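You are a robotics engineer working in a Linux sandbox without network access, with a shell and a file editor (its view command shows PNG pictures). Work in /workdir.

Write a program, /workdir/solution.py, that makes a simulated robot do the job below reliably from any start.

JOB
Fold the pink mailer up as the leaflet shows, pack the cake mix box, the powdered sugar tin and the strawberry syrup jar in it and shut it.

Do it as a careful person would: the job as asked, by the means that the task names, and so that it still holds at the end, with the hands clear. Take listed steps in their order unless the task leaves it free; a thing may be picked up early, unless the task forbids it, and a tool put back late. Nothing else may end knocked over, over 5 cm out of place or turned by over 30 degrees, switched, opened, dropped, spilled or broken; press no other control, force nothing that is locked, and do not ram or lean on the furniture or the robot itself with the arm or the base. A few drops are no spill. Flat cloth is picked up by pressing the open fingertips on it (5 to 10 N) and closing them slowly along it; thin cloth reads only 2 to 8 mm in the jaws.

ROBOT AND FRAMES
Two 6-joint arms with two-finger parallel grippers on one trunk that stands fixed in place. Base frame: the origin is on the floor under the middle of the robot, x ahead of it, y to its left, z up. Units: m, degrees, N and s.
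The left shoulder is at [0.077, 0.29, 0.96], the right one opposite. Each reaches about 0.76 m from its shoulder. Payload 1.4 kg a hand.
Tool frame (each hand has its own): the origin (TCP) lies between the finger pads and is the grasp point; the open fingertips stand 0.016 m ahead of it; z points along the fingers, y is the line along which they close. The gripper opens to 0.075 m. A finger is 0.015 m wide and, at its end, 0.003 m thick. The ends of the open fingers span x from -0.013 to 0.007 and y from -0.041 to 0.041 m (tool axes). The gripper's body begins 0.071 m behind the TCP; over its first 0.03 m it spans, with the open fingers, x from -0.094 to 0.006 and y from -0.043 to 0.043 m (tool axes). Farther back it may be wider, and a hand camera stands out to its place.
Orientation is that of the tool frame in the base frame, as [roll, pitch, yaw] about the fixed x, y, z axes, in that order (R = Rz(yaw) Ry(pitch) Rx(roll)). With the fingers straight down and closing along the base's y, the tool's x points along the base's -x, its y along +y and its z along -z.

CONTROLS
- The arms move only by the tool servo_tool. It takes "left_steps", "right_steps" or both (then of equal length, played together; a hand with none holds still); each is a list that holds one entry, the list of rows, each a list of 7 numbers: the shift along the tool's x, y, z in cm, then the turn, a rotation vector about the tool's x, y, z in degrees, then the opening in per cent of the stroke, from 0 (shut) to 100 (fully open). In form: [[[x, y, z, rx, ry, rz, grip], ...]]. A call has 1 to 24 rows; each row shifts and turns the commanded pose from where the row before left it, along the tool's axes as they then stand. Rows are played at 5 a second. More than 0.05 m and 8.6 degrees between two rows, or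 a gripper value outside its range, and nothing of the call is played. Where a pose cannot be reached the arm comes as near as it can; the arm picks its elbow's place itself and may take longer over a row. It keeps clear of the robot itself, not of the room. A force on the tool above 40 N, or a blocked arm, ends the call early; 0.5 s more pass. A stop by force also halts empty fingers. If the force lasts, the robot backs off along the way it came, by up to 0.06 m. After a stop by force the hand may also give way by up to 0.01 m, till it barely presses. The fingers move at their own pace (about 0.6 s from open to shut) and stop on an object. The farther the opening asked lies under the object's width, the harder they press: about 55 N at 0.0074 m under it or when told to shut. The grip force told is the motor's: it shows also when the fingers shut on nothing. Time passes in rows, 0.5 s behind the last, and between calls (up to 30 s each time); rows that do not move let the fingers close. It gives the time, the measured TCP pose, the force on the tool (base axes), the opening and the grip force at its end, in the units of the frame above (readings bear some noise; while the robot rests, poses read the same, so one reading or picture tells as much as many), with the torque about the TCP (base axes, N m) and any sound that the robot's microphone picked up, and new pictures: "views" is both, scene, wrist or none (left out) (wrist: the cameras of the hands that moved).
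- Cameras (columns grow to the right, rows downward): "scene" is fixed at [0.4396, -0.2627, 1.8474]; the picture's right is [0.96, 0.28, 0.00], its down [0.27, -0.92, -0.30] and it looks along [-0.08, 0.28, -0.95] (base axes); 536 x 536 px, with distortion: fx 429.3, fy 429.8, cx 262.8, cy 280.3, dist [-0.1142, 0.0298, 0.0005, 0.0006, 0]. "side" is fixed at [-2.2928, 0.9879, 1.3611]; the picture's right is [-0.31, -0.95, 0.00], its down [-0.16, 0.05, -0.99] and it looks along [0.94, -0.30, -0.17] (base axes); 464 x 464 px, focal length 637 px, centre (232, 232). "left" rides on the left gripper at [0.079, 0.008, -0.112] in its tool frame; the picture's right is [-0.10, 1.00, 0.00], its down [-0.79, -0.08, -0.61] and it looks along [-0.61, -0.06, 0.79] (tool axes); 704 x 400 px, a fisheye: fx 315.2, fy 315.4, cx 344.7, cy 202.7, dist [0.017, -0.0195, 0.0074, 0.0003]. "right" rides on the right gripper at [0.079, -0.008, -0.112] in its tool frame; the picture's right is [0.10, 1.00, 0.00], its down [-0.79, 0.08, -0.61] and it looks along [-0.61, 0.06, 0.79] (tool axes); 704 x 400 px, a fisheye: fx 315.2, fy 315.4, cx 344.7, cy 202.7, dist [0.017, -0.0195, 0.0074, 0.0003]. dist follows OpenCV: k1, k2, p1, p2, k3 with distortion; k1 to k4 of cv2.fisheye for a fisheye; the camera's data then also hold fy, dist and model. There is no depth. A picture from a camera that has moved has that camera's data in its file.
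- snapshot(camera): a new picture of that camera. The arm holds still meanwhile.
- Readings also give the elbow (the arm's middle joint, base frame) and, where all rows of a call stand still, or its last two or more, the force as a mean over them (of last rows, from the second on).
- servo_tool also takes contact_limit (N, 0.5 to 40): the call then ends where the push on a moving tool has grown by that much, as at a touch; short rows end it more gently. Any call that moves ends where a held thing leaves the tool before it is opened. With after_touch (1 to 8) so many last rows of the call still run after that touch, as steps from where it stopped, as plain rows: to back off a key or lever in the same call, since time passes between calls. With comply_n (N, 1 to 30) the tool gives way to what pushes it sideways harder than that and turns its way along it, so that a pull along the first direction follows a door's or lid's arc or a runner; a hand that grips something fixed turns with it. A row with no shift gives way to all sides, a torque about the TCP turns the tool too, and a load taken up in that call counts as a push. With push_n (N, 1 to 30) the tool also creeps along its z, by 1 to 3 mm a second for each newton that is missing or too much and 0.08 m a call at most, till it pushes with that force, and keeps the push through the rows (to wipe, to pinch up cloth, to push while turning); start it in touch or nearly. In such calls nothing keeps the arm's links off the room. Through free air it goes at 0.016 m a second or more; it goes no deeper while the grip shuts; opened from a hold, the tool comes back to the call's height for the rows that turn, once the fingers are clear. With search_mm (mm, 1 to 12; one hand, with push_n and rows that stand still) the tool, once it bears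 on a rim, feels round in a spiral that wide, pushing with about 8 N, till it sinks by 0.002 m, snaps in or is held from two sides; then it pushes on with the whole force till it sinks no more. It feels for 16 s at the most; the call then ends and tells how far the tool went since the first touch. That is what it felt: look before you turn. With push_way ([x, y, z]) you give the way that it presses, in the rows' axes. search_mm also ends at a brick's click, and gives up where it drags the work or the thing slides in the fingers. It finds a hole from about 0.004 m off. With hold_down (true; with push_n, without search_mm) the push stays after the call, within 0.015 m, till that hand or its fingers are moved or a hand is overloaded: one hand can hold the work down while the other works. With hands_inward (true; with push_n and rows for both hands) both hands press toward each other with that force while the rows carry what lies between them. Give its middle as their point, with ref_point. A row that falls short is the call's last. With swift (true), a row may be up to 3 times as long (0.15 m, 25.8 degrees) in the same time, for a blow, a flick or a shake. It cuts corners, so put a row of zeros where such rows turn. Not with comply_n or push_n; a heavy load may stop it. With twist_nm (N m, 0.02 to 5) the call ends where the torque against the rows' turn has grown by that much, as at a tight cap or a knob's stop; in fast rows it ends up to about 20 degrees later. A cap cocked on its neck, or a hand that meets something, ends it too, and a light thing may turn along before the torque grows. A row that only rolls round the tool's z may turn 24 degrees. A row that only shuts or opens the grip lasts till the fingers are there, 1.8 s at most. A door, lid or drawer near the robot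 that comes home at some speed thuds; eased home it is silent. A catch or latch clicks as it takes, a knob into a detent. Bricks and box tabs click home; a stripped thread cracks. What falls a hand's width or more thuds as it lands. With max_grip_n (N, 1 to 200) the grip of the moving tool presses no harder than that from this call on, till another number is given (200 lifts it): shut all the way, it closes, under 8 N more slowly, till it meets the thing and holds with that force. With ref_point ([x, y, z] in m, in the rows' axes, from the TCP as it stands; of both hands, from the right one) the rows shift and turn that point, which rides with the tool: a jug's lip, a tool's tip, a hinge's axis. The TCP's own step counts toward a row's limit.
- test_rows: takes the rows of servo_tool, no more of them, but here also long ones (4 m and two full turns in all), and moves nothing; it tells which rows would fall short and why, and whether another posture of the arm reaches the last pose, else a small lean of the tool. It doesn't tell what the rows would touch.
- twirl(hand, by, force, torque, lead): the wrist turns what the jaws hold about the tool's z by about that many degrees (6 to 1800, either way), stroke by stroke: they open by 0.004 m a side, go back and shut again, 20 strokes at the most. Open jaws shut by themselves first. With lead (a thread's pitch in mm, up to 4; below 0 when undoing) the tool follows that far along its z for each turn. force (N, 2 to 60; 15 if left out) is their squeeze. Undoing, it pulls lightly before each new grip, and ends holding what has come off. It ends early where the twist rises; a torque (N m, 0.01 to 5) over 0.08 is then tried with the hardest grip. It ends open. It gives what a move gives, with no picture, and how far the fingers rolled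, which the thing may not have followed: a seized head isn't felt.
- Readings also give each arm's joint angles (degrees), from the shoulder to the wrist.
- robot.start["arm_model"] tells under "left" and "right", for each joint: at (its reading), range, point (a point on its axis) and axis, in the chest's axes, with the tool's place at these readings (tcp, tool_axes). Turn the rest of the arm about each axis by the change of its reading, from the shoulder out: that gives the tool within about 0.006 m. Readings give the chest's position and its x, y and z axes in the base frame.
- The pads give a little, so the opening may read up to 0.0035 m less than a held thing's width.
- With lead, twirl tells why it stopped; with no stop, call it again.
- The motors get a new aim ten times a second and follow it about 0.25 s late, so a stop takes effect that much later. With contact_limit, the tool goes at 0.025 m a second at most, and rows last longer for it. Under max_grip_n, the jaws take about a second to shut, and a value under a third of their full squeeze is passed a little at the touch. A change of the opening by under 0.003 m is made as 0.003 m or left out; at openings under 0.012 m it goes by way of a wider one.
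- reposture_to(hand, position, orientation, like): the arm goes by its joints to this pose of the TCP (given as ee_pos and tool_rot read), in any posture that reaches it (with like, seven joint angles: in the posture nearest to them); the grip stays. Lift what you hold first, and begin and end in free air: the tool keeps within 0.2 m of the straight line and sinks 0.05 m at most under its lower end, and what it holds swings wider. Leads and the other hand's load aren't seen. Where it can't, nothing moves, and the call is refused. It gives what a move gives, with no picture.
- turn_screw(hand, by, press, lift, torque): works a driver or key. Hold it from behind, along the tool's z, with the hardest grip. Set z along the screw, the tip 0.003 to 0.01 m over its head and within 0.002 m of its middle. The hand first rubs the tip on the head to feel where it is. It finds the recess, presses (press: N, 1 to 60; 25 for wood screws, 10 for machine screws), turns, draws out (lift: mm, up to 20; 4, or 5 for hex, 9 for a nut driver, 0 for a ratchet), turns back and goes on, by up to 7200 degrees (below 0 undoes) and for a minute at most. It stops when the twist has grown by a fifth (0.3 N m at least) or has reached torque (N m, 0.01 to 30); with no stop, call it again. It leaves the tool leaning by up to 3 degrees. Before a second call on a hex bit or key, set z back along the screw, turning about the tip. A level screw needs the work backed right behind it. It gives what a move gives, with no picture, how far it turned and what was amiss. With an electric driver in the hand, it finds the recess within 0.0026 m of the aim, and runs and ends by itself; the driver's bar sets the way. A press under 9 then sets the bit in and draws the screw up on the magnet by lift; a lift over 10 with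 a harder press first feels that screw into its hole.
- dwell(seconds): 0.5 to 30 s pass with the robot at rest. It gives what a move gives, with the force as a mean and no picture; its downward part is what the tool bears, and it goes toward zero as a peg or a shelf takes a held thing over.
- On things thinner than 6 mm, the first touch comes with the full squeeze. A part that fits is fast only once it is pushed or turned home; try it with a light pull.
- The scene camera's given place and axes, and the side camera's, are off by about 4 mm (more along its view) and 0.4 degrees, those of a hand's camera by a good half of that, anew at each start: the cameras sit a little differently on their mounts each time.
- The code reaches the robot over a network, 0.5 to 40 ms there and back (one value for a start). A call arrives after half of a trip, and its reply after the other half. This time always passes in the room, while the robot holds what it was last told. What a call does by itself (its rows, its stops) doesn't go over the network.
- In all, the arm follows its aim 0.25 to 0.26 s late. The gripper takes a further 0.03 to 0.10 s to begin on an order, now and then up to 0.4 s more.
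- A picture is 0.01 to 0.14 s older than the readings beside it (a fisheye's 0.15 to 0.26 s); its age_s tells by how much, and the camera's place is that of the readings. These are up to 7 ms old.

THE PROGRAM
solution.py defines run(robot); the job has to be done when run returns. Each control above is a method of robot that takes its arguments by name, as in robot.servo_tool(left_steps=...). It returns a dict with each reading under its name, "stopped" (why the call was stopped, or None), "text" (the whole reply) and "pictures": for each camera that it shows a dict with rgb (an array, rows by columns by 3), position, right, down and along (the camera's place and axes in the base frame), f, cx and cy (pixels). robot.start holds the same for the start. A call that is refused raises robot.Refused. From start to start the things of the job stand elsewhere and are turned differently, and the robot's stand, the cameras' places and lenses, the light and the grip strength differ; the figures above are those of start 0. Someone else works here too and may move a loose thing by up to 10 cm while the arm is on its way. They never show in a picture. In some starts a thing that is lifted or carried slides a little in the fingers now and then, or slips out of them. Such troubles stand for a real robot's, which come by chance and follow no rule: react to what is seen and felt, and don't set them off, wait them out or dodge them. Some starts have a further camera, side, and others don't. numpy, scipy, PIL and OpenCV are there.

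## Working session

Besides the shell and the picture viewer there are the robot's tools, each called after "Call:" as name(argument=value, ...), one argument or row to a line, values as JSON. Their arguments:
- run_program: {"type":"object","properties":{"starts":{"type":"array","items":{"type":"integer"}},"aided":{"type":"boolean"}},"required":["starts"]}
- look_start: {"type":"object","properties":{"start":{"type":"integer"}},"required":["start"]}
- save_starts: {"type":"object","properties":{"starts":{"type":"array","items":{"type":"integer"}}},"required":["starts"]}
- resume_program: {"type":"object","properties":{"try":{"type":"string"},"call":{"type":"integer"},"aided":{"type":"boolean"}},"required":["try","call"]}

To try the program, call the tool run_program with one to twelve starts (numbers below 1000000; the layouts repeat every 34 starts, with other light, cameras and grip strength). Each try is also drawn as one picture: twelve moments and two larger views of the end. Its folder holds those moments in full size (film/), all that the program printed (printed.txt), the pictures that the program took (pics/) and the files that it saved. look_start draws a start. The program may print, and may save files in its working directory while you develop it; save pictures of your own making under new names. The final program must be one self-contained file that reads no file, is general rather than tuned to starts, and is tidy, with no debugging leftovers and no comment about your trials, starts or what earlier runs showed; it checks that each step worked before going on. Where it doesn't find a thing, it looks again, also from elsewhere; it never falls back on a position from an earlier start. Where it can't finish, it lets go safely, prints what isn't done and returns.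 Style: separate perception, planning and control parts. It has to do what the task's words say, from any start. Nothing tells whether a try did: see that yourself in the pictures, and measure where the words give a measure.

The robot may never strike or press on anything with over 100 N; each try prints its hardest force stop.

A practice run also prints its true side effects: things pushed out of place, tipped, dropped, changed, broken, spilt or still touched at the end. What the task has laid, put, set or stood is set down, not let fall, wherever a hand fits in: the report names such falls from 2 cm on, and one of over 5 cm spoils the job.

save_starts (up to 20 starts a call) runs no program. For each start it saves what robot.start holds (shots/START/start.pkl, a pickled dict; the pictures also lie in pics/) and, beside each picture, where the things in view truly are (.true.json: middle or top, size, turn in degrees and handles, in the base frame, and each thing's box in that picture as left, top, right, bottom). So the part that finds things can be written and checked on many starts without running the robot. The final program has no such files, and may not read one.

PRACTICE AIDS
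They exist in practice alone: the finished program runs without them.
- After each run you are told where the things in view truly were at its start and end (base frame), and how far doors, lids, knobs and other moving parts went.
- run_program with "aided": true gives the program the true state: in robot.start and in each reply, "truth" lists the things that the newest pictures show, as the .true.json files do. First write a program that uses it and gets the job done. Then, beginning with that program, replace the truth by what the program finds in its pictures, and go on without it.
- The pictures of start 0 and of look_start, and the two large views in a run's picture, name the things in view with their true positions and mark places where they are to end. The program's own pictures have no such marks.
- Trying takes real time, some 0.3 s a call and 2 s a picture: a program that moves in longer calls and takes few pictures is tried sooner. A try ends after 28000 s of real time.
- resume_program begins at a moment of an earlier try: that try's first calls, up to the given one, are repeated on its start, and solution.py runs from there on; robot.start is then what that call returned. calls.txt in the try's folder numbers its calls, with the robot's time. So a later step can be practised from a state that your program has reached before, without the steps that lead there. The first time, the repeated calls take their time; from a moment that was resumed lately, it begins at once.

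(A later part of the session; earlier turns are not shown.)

```bash
cd /workdir; ls; ls src dev tools; wc -l src/*.py dev/*.py
```

```text
dev
pics
runs
shots
solution.py
src
start0
tools
v
dev:
__pycache__
body.py
core.py
flat.py
kin.py
lab.py
s29a.pkl
sk.py

src:
a_geometry.py
b_robot.py
c_mailer.py
e_planning.py
f_control.py
g_steps.py
h_job.py

tools:
__pycache__
build.py
cam.py
crop.py
dry.py
fitcol.py
log
mont.py
topall.py
  101 src/a_geometry.py
  110 src/b_robot.py
   85 src/c_mailer.py
  223 src/e_planning.py
  173 src/f_control.py
  214 src/g_steps.py
  187 src/h_job.py
   61 dev/body.py
  143 dev/core.py
   43 dev/flat.py
   51 dev/kin.py
  123 dev/lab.py
   22 dev/sk.py
 1536 total
```

```bash
cd /workdir; cat src/a_geometry.py src/b_robot.py src/c_mailer.py
```

```text
"""Fold the pink mailer as its leaflet shows, pack the three goods in it and shut it.

Parts: geometry, models of robot and mailer, perception, planning, control, the steps of the job.
Lengths are in millimetres and angles in degrees, except for joint angles (radians).
"""
import re
from dataclasses import dataclass, field, replace
from heapq import heappop, heappush
from itertools import product

import cv2
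import numpy as np
from scipy.optimize import least_squares
from scipy.spatial import ConvexHull
from scipy.spatial.distance import cdist
from scipy.spatial.transform import Rotation


class Trouble(Exception):
    """A step could not be done as planned."""


# ---------------------------------------------------------------------------------------------
# Geometry
# ---------------------------------------------------------------------------------------------

def cos(a):
    return np.cos(np.radians(a))


def sin(a):
    return np.sin(np.radians(a))


def wrap(a):
    return (a + 180) % 360 - 180


def rx(a):
    c, s = cos(a), sin(a)
    return np.array([[1, 0, 0], [0, c, -s], [0, s, c]])


def ry(a):
    c, s = cos(a), sin(a)
    return np.array([[c, 0, s], [0, 1, 0], [-s, 0, c]])


def rz(a):
    c, s = cos(a), sin(a)
    return np.array([[c, -s, 0], [s, c, 0], [0, 0, 1]])


def turn(vector):
    """The rotation matrix of a rotation vector."""
    return cv2.Rodrigues(np.radians(np.asarray(vector, float)))[0]


def turn_vector(R):
    return Rotation.from_matrix(R).as_rotvec(degrees=True)


def frame(R=None, p=(0, 0, 0)):
    T = np.eye(4)
    T[:3, 3] = p
    if R is not None:
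        T[:3, :3] = R
    return T


def shift(x=0, y=0, z=0):
    return frame(None, (x, y, z))


def about(R, point):
    """The motion that turns by R about a point."""
    point = np.asarray(point, float)
    return frame(R, point - R @ point)


def inverse(T):
    return frame(T[:3, :3].T, -T[:3, :3].T @ T[:3, 3])


def apply(T, points):
    return np.asarray(points, float) @ T[:3, :3].T + T[:3, 3]


def heading(T):
    return np.degrees(np.arctan2(T[1, 0], T[0, 0]))


def blend(A, B, t):
    R = A[:3, :3] @ turn(turn_vector(A[:3, :3].T @ B[:3, :3]) * t)
    return frame(R, A[:3, 3] * (1 - t) + B[:3, 3] * t)


def apart(A, B):
    """Distance and angle between two poses."""
    c = (np.trace(A[:3, :3].T @ B[:3, :3]) - 1) / 2
    return np.linalg.norm(A[:3, 3] - B[:3, 3]), np.degrees(np.arccos(np.clip(c, -1, 1)))
# ---------------------------------------------------------------------------------------------
# Model of the robot
# ---------------------------------------------------------------------------------------------

HANDS = ('left', 'right')
OTHER = {'left': 'right', 'right': 'left'}
MOUNT = {'left': np.array([60., 300, 960]), 'right': np.array([60., -300, 960])}
UPPER_ARM, FOREARM, WRIST = 264, np.array([245., 0, 60]), 74
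FLANGE_TO_TOOL = np.array([[0, 0, 1.], [0, 1, 0], [-1, 0, 0]])
WRIST_TO_TCP = np.array([44, 0, 166.3])
LOW = np.radians([-148, -88, -88, -88, -88, -118])
HIGH = np.radians([148, 118, 85, 88, 88, 118])
DOWN = np.diag([-1., 1, -1])
OPEN = 75
TABLE = 740


def links(hand, q):
    """Frames of the shoulder, the elbow, the forearm's end, the two wrist links and the tool."""
    a = np.degrees(q)
    R = rz(a[0])
    shoulder = MOUNT[hand] + 20 * R[:, 0]
    upper = R @ ry(a[1])
    elbow = shoulder + UPPER_ARM * upper[:, 2]
    fore = upper @ ry(a[2])
    end = elbow + fore @ FOREARM
    pitched = fore @ ry(a[3])
    centre = end + WRIST * pitched[:, 0]
    yawed = pitched @ rz(a[4])
    tool = yawed @ rx(a[5]) @ FLANGE_TO_TOOL
    return [frame(R, shoulder), frame(upper, elbow), frame(fore, end), frame(pitched, end),
            frame(yawed, centre), frame(tool, centre + tool @ WRIST_TO_TCP)]


def forward(hand, q):
    return links(hand, q)[-1]


def joints_for(hand, T):
    """Joint angles for a tool pose, and the room (degrees) that they leave to the limits."""
    R = T[:3, :3]
    centre = T[:3, 3] - R @ WRIST_TO_TCP - MOUNT[hand]
    swing = np.arctan2(centre[1], centre[0])
    W = rz(-np.degrees(swing)) @ R @ FLANGE_TO_TOOL.T
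    pitch = np.arctan2(-W[2, 0], W[0, 0])
    x, z = np.hypot(centre[0], centre[1]) - 20 - WRIST * np.cos(pitch), centre[2] + WRIST * np.sin(pitch)
    fore, span = np.linalg.norm(FOREARM), np.hypot(x, z)
    bend = np.arccos(np.clip((span ** 2 - UPPER_ARM ** 2 - fore ** 2) / (2 * UPPER_ARM * fore), -1, 1))
    shoulder = np.arctan2(x, z) - np.arctan2(fore * np.sin(bend), UPPER_ARM + fore * np.cos(bend))
    elbow = bend - np.arctan2(FOREARM[0], FOREARM[2])
    q = np.array([swing, shoulder, elbow, pitch - shoulder - elbow,
                  np.arcsin(np.clip(W[1, 0], -1, 1)), np.arctan2(-W[1, 2], W[1, 1])])
    return q, min(room_of(q), 7 + (UPPER_ARM + fore - span - 8) * 0.9)


def room_of(q):
    """Degrees to the nearest joint limit, a stretched elbow included."""
    return np.degrees(min((q - LOW).min(), (HIGH - q).min(), q[2] + np.arctan2(FOREARM[0], FOREARM[2]) - 0.2))


def jacobian(hand, q):
    """Shift (mm) and turn (rad) of the tool for each radian of each joint."""
    L = links(hand, q)
    axes = np.array([L[0][:3, 2], L[0][:3, 1], L[0][:3, 1], L[0][:3, 1], L[3][:3, 2], L[4][:3, 0]])
    points = np.array([MOUNT[hand]] + [L[i][:3, 3] for i in (0, 1, 2, 4, 4)])
    return np.vstack([np.cross(axes, L[5][:3, 3] - points).T, axes.T])


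def tip(y=0.0):
    """A point between the fingertips, in the tool frame."""
    return np.array([-3, y, 16.])


# Balls that cover an arm: link, centre, radius, and the finger that it rides on. The first ones,
# up to HAND_BALLS, lie within the finer outline of hand_points.
BALLS = np.array(
    [[5, x, s * y, z, r, s] for s in (1, -1)
     for x, y, z, r in [(-4, 4, 4, 8), (-12, 12, -24, 10), (-11, 24, -62, 14), (-93, 22, -61, 13)]] +
    [[5, -59, 45, -95, 14, 0], [5, -59, -45, -95, 14, 0], [5, 92, 0, -122, 16, 0], [5, 36, 0, -115, 13, 0],
     [5, -42, 0, -135, 30, 0], [4, 0, 0, 0, 38, 0], [3, 10, 0, 0, 54, 0], [3, 71, 0, 66, 41, 0],
     [2, -50, 0, -8, 40, 0], [2, -100, 0, -10, 33, 0], [2, -160, 0, -10, 34, 0], [2, -245, 0, -60, 45, 0]], float)
HAND_BALLS = 8
RADII = BALLS[:, 4]


def balls(chain, width):
    F = np.array(chain)[BALLS[:, 0].astype(int)]
    local = BALLS[:, 1:4] + np.outer(BALLS[:, 5], (0, width / 2, 0))
    return np.einsum('kij,kj->ki', F[:, :3, :3], local) + F[:, :3, 3]


def _finger_points():
    points = []
    for z in (16, 8, 0, -9, -18, -28, -38, -48, -58):
        back = np.interp(-z, [-16, 38, 50], [-9, -57, -90])
        flare = np.interp(-z, [-16, 0, 20, 42, 58], [3, 7, 14, 28, 33])
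        points += [(x, y, z) for x in np.linspace(back, 3, int((3 - back) / 12) + 1) for y in (0, flare)]
    return np.array(points)


FINGER = _finger_points()
PALM = np.array([(x, y, z) for x in np.linspace(-94, 5, 9) for y in np.linspace(-1, 1, 9) for z in (-62, -88)])


def hand_points(width):
    """Points on the two fingers and, after them, on the gripper's body, in the tool frame."""
    finger = FINGER + (0, width / 2, 0)
    palm = PALM * (1, 55, 1)
    palm[::2, 1] *= max(1, (width / 2 + 35) / 55)
    return np.vstack([finger, finger * (1, -1, 1), palm])
# ---------------------------------------------------------------------------------------------
# Model of the mailer
# Its frame lies on the table under the middle of the base: x to the right, y toward the lid.
# A side is 1 (right) or -1 (left). A crease's angle is 0 when flat and 90 in the finished box.
# ---------------------------------------------------------------------------------------------

CARD = 3
SIDES = (1, -1)


@dataclass
class Panel:
    parent: object
    crease: tuple       # a point on the crease, in the flat blank
    outward: float      # heading from the crease to the free edge
    length: float
    outline: list


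def _panels():
    def both(half):
        return half + [(-x, y) for x, y in half[::-1]]

    panels = {
        'base': Panel(None, (0, 0), 0, 0, both([(108.2, -66.5), (108.2, 66.5)])),
        'front': Panel('base', (0, -66.5), -90, 73, both([(1, -128.5), (7, -131), (11, -139.2), (105, -139.2), (105, -66.5)])),
        'back': Panel('base', (0, 66.5), 90, 73, both([(105, 66.5), (105, 139.4)])),
        'lid': Panel('back', (0, 139.4), 90, 130, both([(97, 139.4), (97, 269.5)])),
        'flap': Panel('lid', (0, 269.5), 90, 66.5, both([(92, 269.5), (92, 320), (88, 330), (78, 336)]))}
    for s in SIDES:
        for name, parent, crease, length, outline in [
                ('front ear', 'front', (105, -100), 62,
                 [(105, -137.5), (141, -135.5), (167, -121), (167, -74), (164, -70), (105, -70)]),
                ('back ear', 'back', (105, 100), 62,
                 [(105, 70), (164, 70), (167, 74), (167, 121), (141, 135.5), (105, 137.5)]),
                ('outer', 'base', (108.2, 0), 73, [(108.2, -66.8), (181.3, -66.8), (181.3, 66.8), (108.2, 66.8)]),
                ('rim', ('outer', s), (181.3, 0), 6.7, [(181.3, -66.8), (188, -63), (188, 63), (181.3, 66.8)]),
                ('inner', ('rim', s), (188, 0), 71,
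                 [(188, -63), (259, -60), (259, -46), (262, -44), (262, -24), (259, -22),
                  (259, 22), (262, 24), (262, 44), (259, 46), (259, 60), (188, 63)]),
                ('wing', 'lid', (97, 218), 64,
                 [(97, 141), (117, 149), (133, 159.5), (146, 174), (161, 197), (161, 240), (97, 262)])]:
            panels[name, s] = Panel(parent, (s * crease[0], crease[1]), 90 - 90 * s, length,
                                    [(s * x, y) for x, y in outline[::s]])
    return panels


PANELS = _panels()
NAMES = list(PANELS)


def edge_lines(outline, count=12):
    """Lines (a, b, c) round an outline's hull; a x + b y + c is how far a point lies outside of each."""
    lines = ConvexHull(outline).equations
    return np.resize(lines, (count, 3))


EDGES = np.array([edge_lines(p.outline) for p in PANELS.values()])


@dataclass
class Mailer:
    pose: np.ndarray
    angles: dict = field(default_factory=dict)

    def angle(self, name):
        return self.angles.get(name, 0.0)

    def bent(self, angles):
        return Mailer(self.pose, {**self.angles, **angles})

    def frames(self):
        """For each panel, the motion from its place in the flat blank to its place in the room."""
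        frames = {}
        for name, p in PANELS.items():
            frames[name] = frames.get(p.parent, self.pose)
            if self.angle(name):
                axis = np.array([sin(p.outward), -cos(p.outward), 0])
                frames[name] = frames[name] @ about(turn(axis * self.angle(name)), (*p.crease, CARD / 2))
        return frames

    def crease(self, name):
        """A frame under a crease, fixed to the parent panel: x along it, the flat panel toward -y."""
        p = PANELS[name]
        return self.frames()[p.parent] @ frame(rz(p.outward + 90), (*p.crease, 0))
```

```bash
cd /workdir; cat src/e_planning.py src/f_control.py
```

```text
# ---------------------------------------------------------------------------------------------
# Planning: poses, clearance, routes
# ---------------------------------------------------------------------------------------------

@dataclass
class Way:
    """A waypoint of one hand."""
    pose: np.ndarray
    width: float = 0
    force: np.ndarray = field(default_factory=lambda: np.zeros(3))     # pressed on the world, base axes
    at: np.ndarray = field(default_factory=tip)                        # where it acts, tool frame
    angles: dict = field(default_factory=dict)                         # creases as they then stand
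    touch: tuple = ()                                                  # panels that the fingers may meet
    carry: np.ndarray = field(default_factory=lambda: np.eye(4))       # how the mailer has then been moved

    def moved(self, F, x=0, y=0, z=0):
        """The same waypoint, shifted along the axes of frame F and without force."""
        return replace(self, pose=shift(*F[:3, :3] @ (x, y, z)) @ self.pose, force=np.zeros(3))

    def pressing(self, F, force, at=None):
        return replace(self, force=F[:3, :3] @ np.array(force, float), at=self.at if at is None else at)


def way(F, point, camera, lean=(0, 0), width=0, finger=0, **more):
    """Fingers down at a point of frame F. The camera lies toward the heading `camera`, and the hand's
    top leans by `lean` toward x and y. `finger` picks the tip that is placed: 1, -1, or 0 for the middle."""
    at = tip(finger * width / 2)
    R = turn((-lean[1], lean[0], 0)) @ rz(camera + 180) @ DOWN
    return Way(F @ frame(R, np.array(point) - R @ at), width, at=at, **more)


class Stance:
    """An arm at a waypoint, with what is needed to measure its clearance."""

    def __init__(self, arm, w):
        q, self.room = arm.joints(w.pose)
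        self.pose, self.width = w.pose, w.width
        self.true = balls(links(arm.hand, q + arm.offsets), w.width) + arm.base_error
        if w.force.any():
            q = q + arm.torques(q, w) / STIFFNESS
            self.room = min(self.room, room_of(q) + 2)
        self.read = balls(links(arm.hand, q), w.width)

    def ease(self):
        """Room to the joint limits and to the trunk's plate: 1 is ample, 0 is none."""
        over = np.concatenate([self.read, self.true])[:, ::2] - (160, 868)
        plate = np.where(over.max(1) > 0, np.hypot(*np.maximum(over, 0).T), over.max(1)) - np.tile(RADII, 2)
        return min(self.room / 7, (plate.min() + 4) / 14)

    def clearance(self, mailer, blocks=(), touch=(), wanted=12):
        """Room to the table, the mailer and the blocks, in parts of what is wanted."""
        hand = hand_points(self.width)
        points = np.vstack([apply(self.pose, hand), self.true[HAND_BALLS:]])
        radii = np.r_[np.zeros(len(hand)), RADII[HAND_BALLS:]]
        frames = np.array(list(mailer.frames().values()) + [b.pose for b in blocks])
        edges = np.concatenate([EDGES] + [[edge_lines(b.size[:2] / 2 * [(1, 1), (1, -1), (-1, -1), (-1, 1)])] for b in blocks])
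        middle, half = np.array([(CARD / 2, 0)] * len(EDGES) + [(0, b.size[2] / 2) for b in blocks]).T[:, :, None]
        local = (points - frames[:, None, :3, 3]) @ frames[:, :3, :3]
        beside = (local[..., :2] @ edges[..., :2].transpose(0, 2, 1) + edges[:, None, :, 2]).max(-1)
        gaps = np.hypot(beside.clip(0), (np.abs(local[..., 2] - middle) - half).clip(0)) - radii
        height = points[:, 2] - radii - TABLE - CARD
        if touch:
            fingers = np.arange(len(points)) < (len(hand) if 'palm' in touch else 2 * len(FINGER))
            flat = (frames[:, 2, 2] > 0.99) & (np.abs(frames[:, 2, 3] - TABLE) < 10)
            met = [i for i, name in enumerate(NAMES) if name in touch or flat[i]]
            gaps[np.ix_(met, fingers)] = np.inf
            height[fingers] += np.where(hand[fingers[:len(hand)], 2] > -20, np.inf, 4)
        return min(gaps.min() - 3, height.min()) / wanted


def arms_gap(one, other):
    """Room between stances of the two arms, as the controller reckons it and as it truly is."""
    least = np.inf
    for side in ('read', 'true'):
        a, b = (np.vstack([getattr(s, side) for s in stances]) for stances in (one, other))
        least = min(least, (cdist(a, b) - np.tile(RADII, len(one))[:, None] - np.tile(RADII, len(other))).min())
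    return (least + 3) / 15


@dataclass
class Block:
    """A box-shaped obstacle."""
    pose: np.ndarray
    size: np.ndarray


PARKED = {hand: way(np.eye(4), (250, 400 * s, 980), 180 + 20 * s) for hand, s in zip(HANDS, SIDES)}


class Planner:
    """Rates and chooses ways for the arms among the mailer and the blocks."""

    def __init__(self, arms):
        self.arms = arms
        self.mailer = None
        self.blocks = []

    def rate(self, hand, ways, beat=-np.inf):
        """The least room along the waypoints (1 at most), and their stances. Gives up below `beat`."""
        stances, worst = [], 1.0
        for w in ways:
            stances.append(Stance(self.arms[hand], w))
            worst = min(worst, stances[-1].ease())
            if worst <= beat:
                return worst, stances
        for w, stance in zip(ways, stances):
            mailer = Mailer(w.carry @ self.mailer.pose, {**self.mailer.angles, **w.angles})
            worst = min(worst, stance.clearance(mailer, self.blocks, w.touch))
            if worst <= beat:
                break
        return worst, stances

    def best(self, options, beside=(), floor=0.0, rated=None):
        """Of options (cost, hand, waypoints, ...), the one with the most room less its cost, and that
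        value. `beside` are stances of the other arm; `rated` keeps ratings from call to call."""
        chosen, value = None, floor
        rated = {} if rated is None else rated
        for option in sorted(options, key=lambda o: o[0]):
            cost, hand, ways = option[:3]
            if 1 - cost <= value:
                break
            if id(option) not in rated:
                rated[id(option)] = self.rate(hand, ways, value + cost if not beside else cost)
            room, stances = rated[id(option)]
            if beside and room - cost > value:
                room = min(room, arms_gap(stances, beside))
            if room - cost > value:
                chosen, value = option, room - cost
        return chosen, value

    def best_pair(self, workers, helpers):
        """The best of the workers' options together with one of the other hand's (hand -> options)."""
        ranked, rated = [], {}
        for option in workers:
            room, stances = self.rate(option[1], option[2], option[0])
            if room > option[0]:
                ranked.append((room - option[0], option, stances))
        chosen, value = None, 0.0
        for own, option, stances in sorted(ranked, key=lambda r: -r[0]):
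            if own <= value:
                break
            helper, helps = self.best(helpers[OTHER[option[1]]], stances, value + option[0], rated)
            if helper:
                chosen, value = (option, helper), min(own, helps - option[0])
        return chosen, value

    def route(self, goals, wanted=20):
        """Waypoints that take the hands in `goals` there through free air: hand -> list, of equal lengths."""
        rng = np.random.default_rng(0)
        for extra in (0, 4, 9):
            nodes = {hand: self._stops(hand, goals.get(hand), extra, rng) for hand in HANDS}
            legs = {}
            path = self._search(nodes, lambda a, b: self._free(nodes, legs, a, b, wanted))
            if path:
                return {hand: [w for a, b in zip(path, path[1:]) for w in legs[hand, a[k], b[k]][0]]
                        for k, hand in enumerate(HANDS) if hand in goals}
        raise Trouble('no free route for the arms')

    def _stops(self, hand, goal, extra, rng):
        """Joint angles and widths of the start, the goal and places to pass by."""
        arm = self.arms[hand]
        ends = [arm.goal] + ([goal] if goal else [])
        passes = []
        if goal:
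            for end in ends:
                passes += [end.moved(np.eye(4), z=60), end.moved(end.pose, z=-50).moved(np.eye(4), z=110)]
            passes.append(replace(PARKED[hand], width=goal.width))
            for k in range(extra):
                near = blend(ends[k % 2].pose, PARKED[hand].pose, rng.uniform(0, 0.7))
                passes.append(Way(shift(*rng.normal((0, 0, 50), 50)) @ near, ends[k % 2].width))
        stops = [(*arm.joints(w.pose), w.width) for w in ends + passes]
        return [(q, width) for k, (q, room, width) in enumerate(stops) if k < len(ends) or room > 3]

    @staticmethod
    def _search(nodes, free):
        """Shortest path over pairs of stops; legs are tested only when they are about to be used."""
        Q = [np.array([q for q, _ in nodes[hand]]) for hand in HANDS]
        cost = [np.abs((q[:, None] - q) * (1, 1, 1, .6, .6, .4)).max(-1) for q in Q]
        pairs = list(product(*(range(len(q)) for q in Q)))
        goal = tuple(min(1, len(q) - 1) for q in Q)

        def length(a, b):
            parts = [cost[k][a[k], b[k]] for k in (0, 1)]
            return max(parts) + 0.3 * min(parts) + 0.05

        queue, seen = [(0, 0, [(0, 0)])], set()
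        while queue:
            _, gone, path = heappop(queue)
            if path[-1] in seen or (len(path) > 1 and not free(*path[-2:])):
                continue
            if path[-1] == goal:
                return path
            seen.add(path[-1])
            for pair in pairs:
                if pair not in seen:
                    far = gone + length(path[-1], pair)
                    heappush(queue, (far + length(pair, goal), far, path + [pair]))
        return None

    def _free(self, nodes, legs, a, b, wanted, count=12):
        for k, hand in enumerate(HANDS):
            if (hand, a[k], b[k]) not in legs:
                arm, (qa, wa), (qb, wb) = self.arms[hand], nodes[hand][a[k]], nodes[hand][b[k]]
                ways = [Way(arm.pose_at(qa + (qb - qa) * t), wa + (wb - wa) * t) for t in np.linspace(0, 1, count + 1)]
                stances = [Stance(arm, w) for w in ways]
                ok = True
                if a[k] != b[k]:
                    rooms = [min(s.ease() * 2, s.clearance(self.mailer, self.blocks, (), wanted)) for s in stances]
                    ok = self._keeps(rooms, a[k] == 0, b[k] == 1)
                legs[hand, a[k], b[k]] = ways[1:], stances, ok
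        (_, left, left_ok), (_, right, right_ok) = (legs[hand, a[k], b[k]] for k, hand in enumerate(HANDS))
        return left_ok and right_ok and self._keeps([0.7 * arms_gap([a], [b]) for a, b in zip(left, right)], True, True)

    @staticmethod
    def _keeps(rooms, from_start, to_goal):
        """Whether a leg keeps its room; next to the route's ends it may have as little as they have."""
        needed = np.ones(len(rooms))
        fade = np.linspace(0, 1.5, len(rooms))
        if from_start:
            needed = np.minimum(needed, rooms[0] - 0.1 + fade)
        if to_goal:
            needed = np.minimum(needed, rooms[-1] - 0.1 + fade[::-1])
        return bool((np.array(rooms) >= needed).all())
# ---------------------------------------------------------------------------------------------
# Control
# ---------------------------------------------------------------------------------------------

STIFFNESS = np.array([80, 80, 80, 10, 10, 10.]) * 1000      # N mm for each radian
BACKLASH = np.radians([.2, .12, .07, .08, .15, .04])
SAG = np.radians([0, -.18, -.22, 0, 0, 0])
MAX_ROWS = 24


class Stopped(Trouble):
    """A move ended before its last row."""


def read_pose(reply, hand):
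    R = Rotation.from_euler('xyz', reply[hand + '_tool_rot'], degrees=True).as_matrix()
    return frame(R, np.array(reply[hand + '_ee_pos']) * 1000)


class Arm:
    """One arm: its readings, what it was last told, and the errors between readings and truth."""

    def __init__(self, hand, reply):
        self.hand = hand
        self.errors = np.zeros(15)          # joint offsets, shift of the base, shift and turn of the camera
        self.command = read_pose(reply, hand)
        self.sense = np.zeros(6)            # the way in which each joint last moved
        self.trim = np.zeros(6)
        self.read(reply)
        self.goal = Way(self.pose(), self.width)

    @property
    def offsets(self):
        return self.errors[:6]

    @property
    def base_error(self):
        return self.errors[6:9]

    def read(self, reply):
        self.q = joints_for(self.hand, read_pose(reply, self.hand))[0]
        self.force = np.array(reply[self.hand + '_force'])
        self.width = reply[self.hand + '_gripper_width'] * 1000
        lag = joints_for(self.hand, self.command)[0] - self.q
        self.slack = BACKLASH * np.clip(1.5 * lag / self.friction(self.q), -1, 1)

    def pose_at(self, q, errors=None):
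        errors = self.errors if errors is None else errors
        return shift(*errors[6:9]) @ forward(self.hand, q + errors[:6])

    def pose(self):
        """Where the tool truly is."""
        return self.pose_at(self.q - self.slack)

    def joints(self, pose):
        """The readings at which the tool truly has this pose, and their room to the limits."""
        q, room = joints_for(self.hand, shift(*-self.base_error) @ pose)
        q = q - self.offsets
        return q, min(room + 3, room_of(q))

    def friction(self, q, load=0.0):
        """How far each joint trails its command; the shoulder's friction grows with its load (N mm)."""
        chain = links(self.hand, q)
        points = np.array([chain[1][:3, 3], chain[2][:3, 3], chain[4][:3, 3], apply(chain[5], (-40, 0, -100))])
        weight = 9.8 * np.array([1.25, .97, .4, .7]) @ (points - chain[0][:3, 3]) @ chain[0][:3, 0]
        return np.radians([.39, .53 + .097e-3 * abs(weight - load), .88, .78, .87, .8])

    def torques(self, q, w):
        return jacobian(self.hand, q + self.offsets).T @ np.r_[w.force, np.cross(w.pose[:3, :3] @ w.at, w.force)]

    def row(self, w):
        """The row that leads to a waypoint, led on by the joints' friction and by the force to be applied."""
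        q = self.joints(w.pose)[0]
        sense = np.clip(self.sense + (q - self.joints(self.goal.pose)[0]) / np.radians(.15), -1, 1)
        self.trim[sense * self.sense <= 0] = 0
        self.sense, self.goal = sense, w
        torques = self.torques(q, w)
        lead = sense * (self.friction(q, torques[1]) + BACKLASH) + SAG + self.trim + torques / STIFFNESS
        target = forward(self.hand, np.clip(q + lead, LOW, HIGH))
        distance, angle = apart(self.command, target)
        if max(distance / 49, angle / 8.5) > 1:
            target = blend(self.command, target, 1 / max(distance / 49, angle / 8.5))
        step, self.command = inverse(self.command) @ target, target
        return [float(v) for v in (*step[:3, 3] / 10, *turn_vector(step[:3, :3]), np.clip(w.width / OPEN * 100, 0, 100))]

    def miss(self):
        """By how much the goal's working point is missed."""
        return apply(self.goal.pose, self.goal.at) - apply(self.pose(), self.goal.at)

    def lean_into_error(self):
        """Sets the lead of each joint that stands off its goal so that the next row takes it there."""
        error = self.joints(self.goal.pose)[0] - (self.q - self.slack)
        off = np.abs(error) > np.radians([.12, .12, .15, .25, .25, .4])
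        short = off & (error * self.sense > 0.9 * np.abs(error))
        self.trim[short] += np.clip(0.8 * error[short], -.015, .015)
        self.trim[off & ~short] = 0
        self.sense[off] = np.sign(error[off])

    def forget_command(self, reply):
        self.command, self.sense, self.trim = read_pose(reply, self.hand), np.zeros(6), np.zeros(6)
        self.read(reply)
        self.goal = Way(self.pose(), self.goal.width)


def between(a, b, t):
    return replace(b, pose=blend(a.pose, b.pose, t), width=a.width + (b.width - a.width) * t,
                   force=a.force + (b.force - a.force) * t, at=a.at + (b.at - a.at) * t)


class Rig:
    """Moves the arms along waypoints."""

    def __init__(self, robot):
        self.robot = robot
        self.reply = robot.start
        self.arms = {hand: Arm(hand, self.reply) for hand in HANDS}

    def move(self, paths, step=15, hold=0, views=None, carrying=False, **options):
        """Plays paths (hand -> waypoints) together, in rows of `step` mm, then `hold` rows at rest."""
        ways = {hand: w + w[-1:] * hold for hand, w in self._divide(paths, step).items()}
        first, count = 0, len(next(iter(ways.values())))
        while first < count:
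            last = min(first + MAX_ROWS, count)
            rows = {hand + '_steps': [[self.arms[hand].row(w) for w in path[first:last]]] for hand, path in ways.items()}
            if views and last == count:
                options['views'] = views
            try:
                self._take(self.robot.servo_tool(**rows, **options), paths)
                first = last
            except Stopped as stop:
                # Card that springs off a finger is told like a lost load.
                let_go = re.search(r'row (\d+).*left the tool', str(stop))
                if carrying or not let_go:
                    raise
                first += max(int(let_go[1]) - 1, 0)

    def _divide(self, paths, step):
        paths = {hand: [self.arms[hand].goal] + list(ways) for hand, ways in paths.items()}
        count = max(map(len, paths.values()))
        paths = {hand: ways + ways[-1:] * (count - len(ways)) for hand, ways in paths.items()}
        progress = [0]
        for k in range(count - 1):
            spans = [(*apart(w[k].pose, w[k + 1].pose), np.linalg.norm(w[k].force - w[k + 1].force)) for w in paths.values()]
            progress.append(progress[-1] + max((np.array(spans) / (step, min(0.3 * step, 6.5), 3)).max(), 1e-3))
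        marks = np.linspace(0, progress[-1], int(np.ceil(progress[-1])) + 1)[1:]
        places = [(min(int(p), count - 2), p) for p in np.interp(marks, progress, range(count))]
        return {hand: [between(w[k], w[k + 1], p - k) for k, p in places] for hand, w in paths.items()}

    def _take(self, reply, hands):
        self.reply = reply
        for arm in self.arms.values():
            arm.read(reply)
        if reply['stopped'] or 'short' in reply['text']:
            for hand in hands:
                self.arms[hand].forget_command(reply)
            raise Stopped(reply['stopped'] or 'a pose could not be reached')

    def settle(self, hands, within=1.5, tries=3):
        """Works off what friction leaves between the hands and their goals."""
        for _ in range(tries):
            off = [hand for hand in hands if np.linalg.norm(self.arms[hand].miss()) > within]
            if not off:
                return
            for hand in off:
                self.arms[hand].lean_into_error()
            self.move({hand: [self.arms[hand].goal] for hand in off})

    def grip(self, hand, width, force=200, hold=0):
        """Sets the jaws and leaves the arm as it is; gives the width that they reach."""
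        arm = self.arms[hand]
        arm.goal = replace(arm.goal, width=width)
        self.move({hand: [arm.goal]}, hold=hold, max_grip_n=force)
        return arm.width
```

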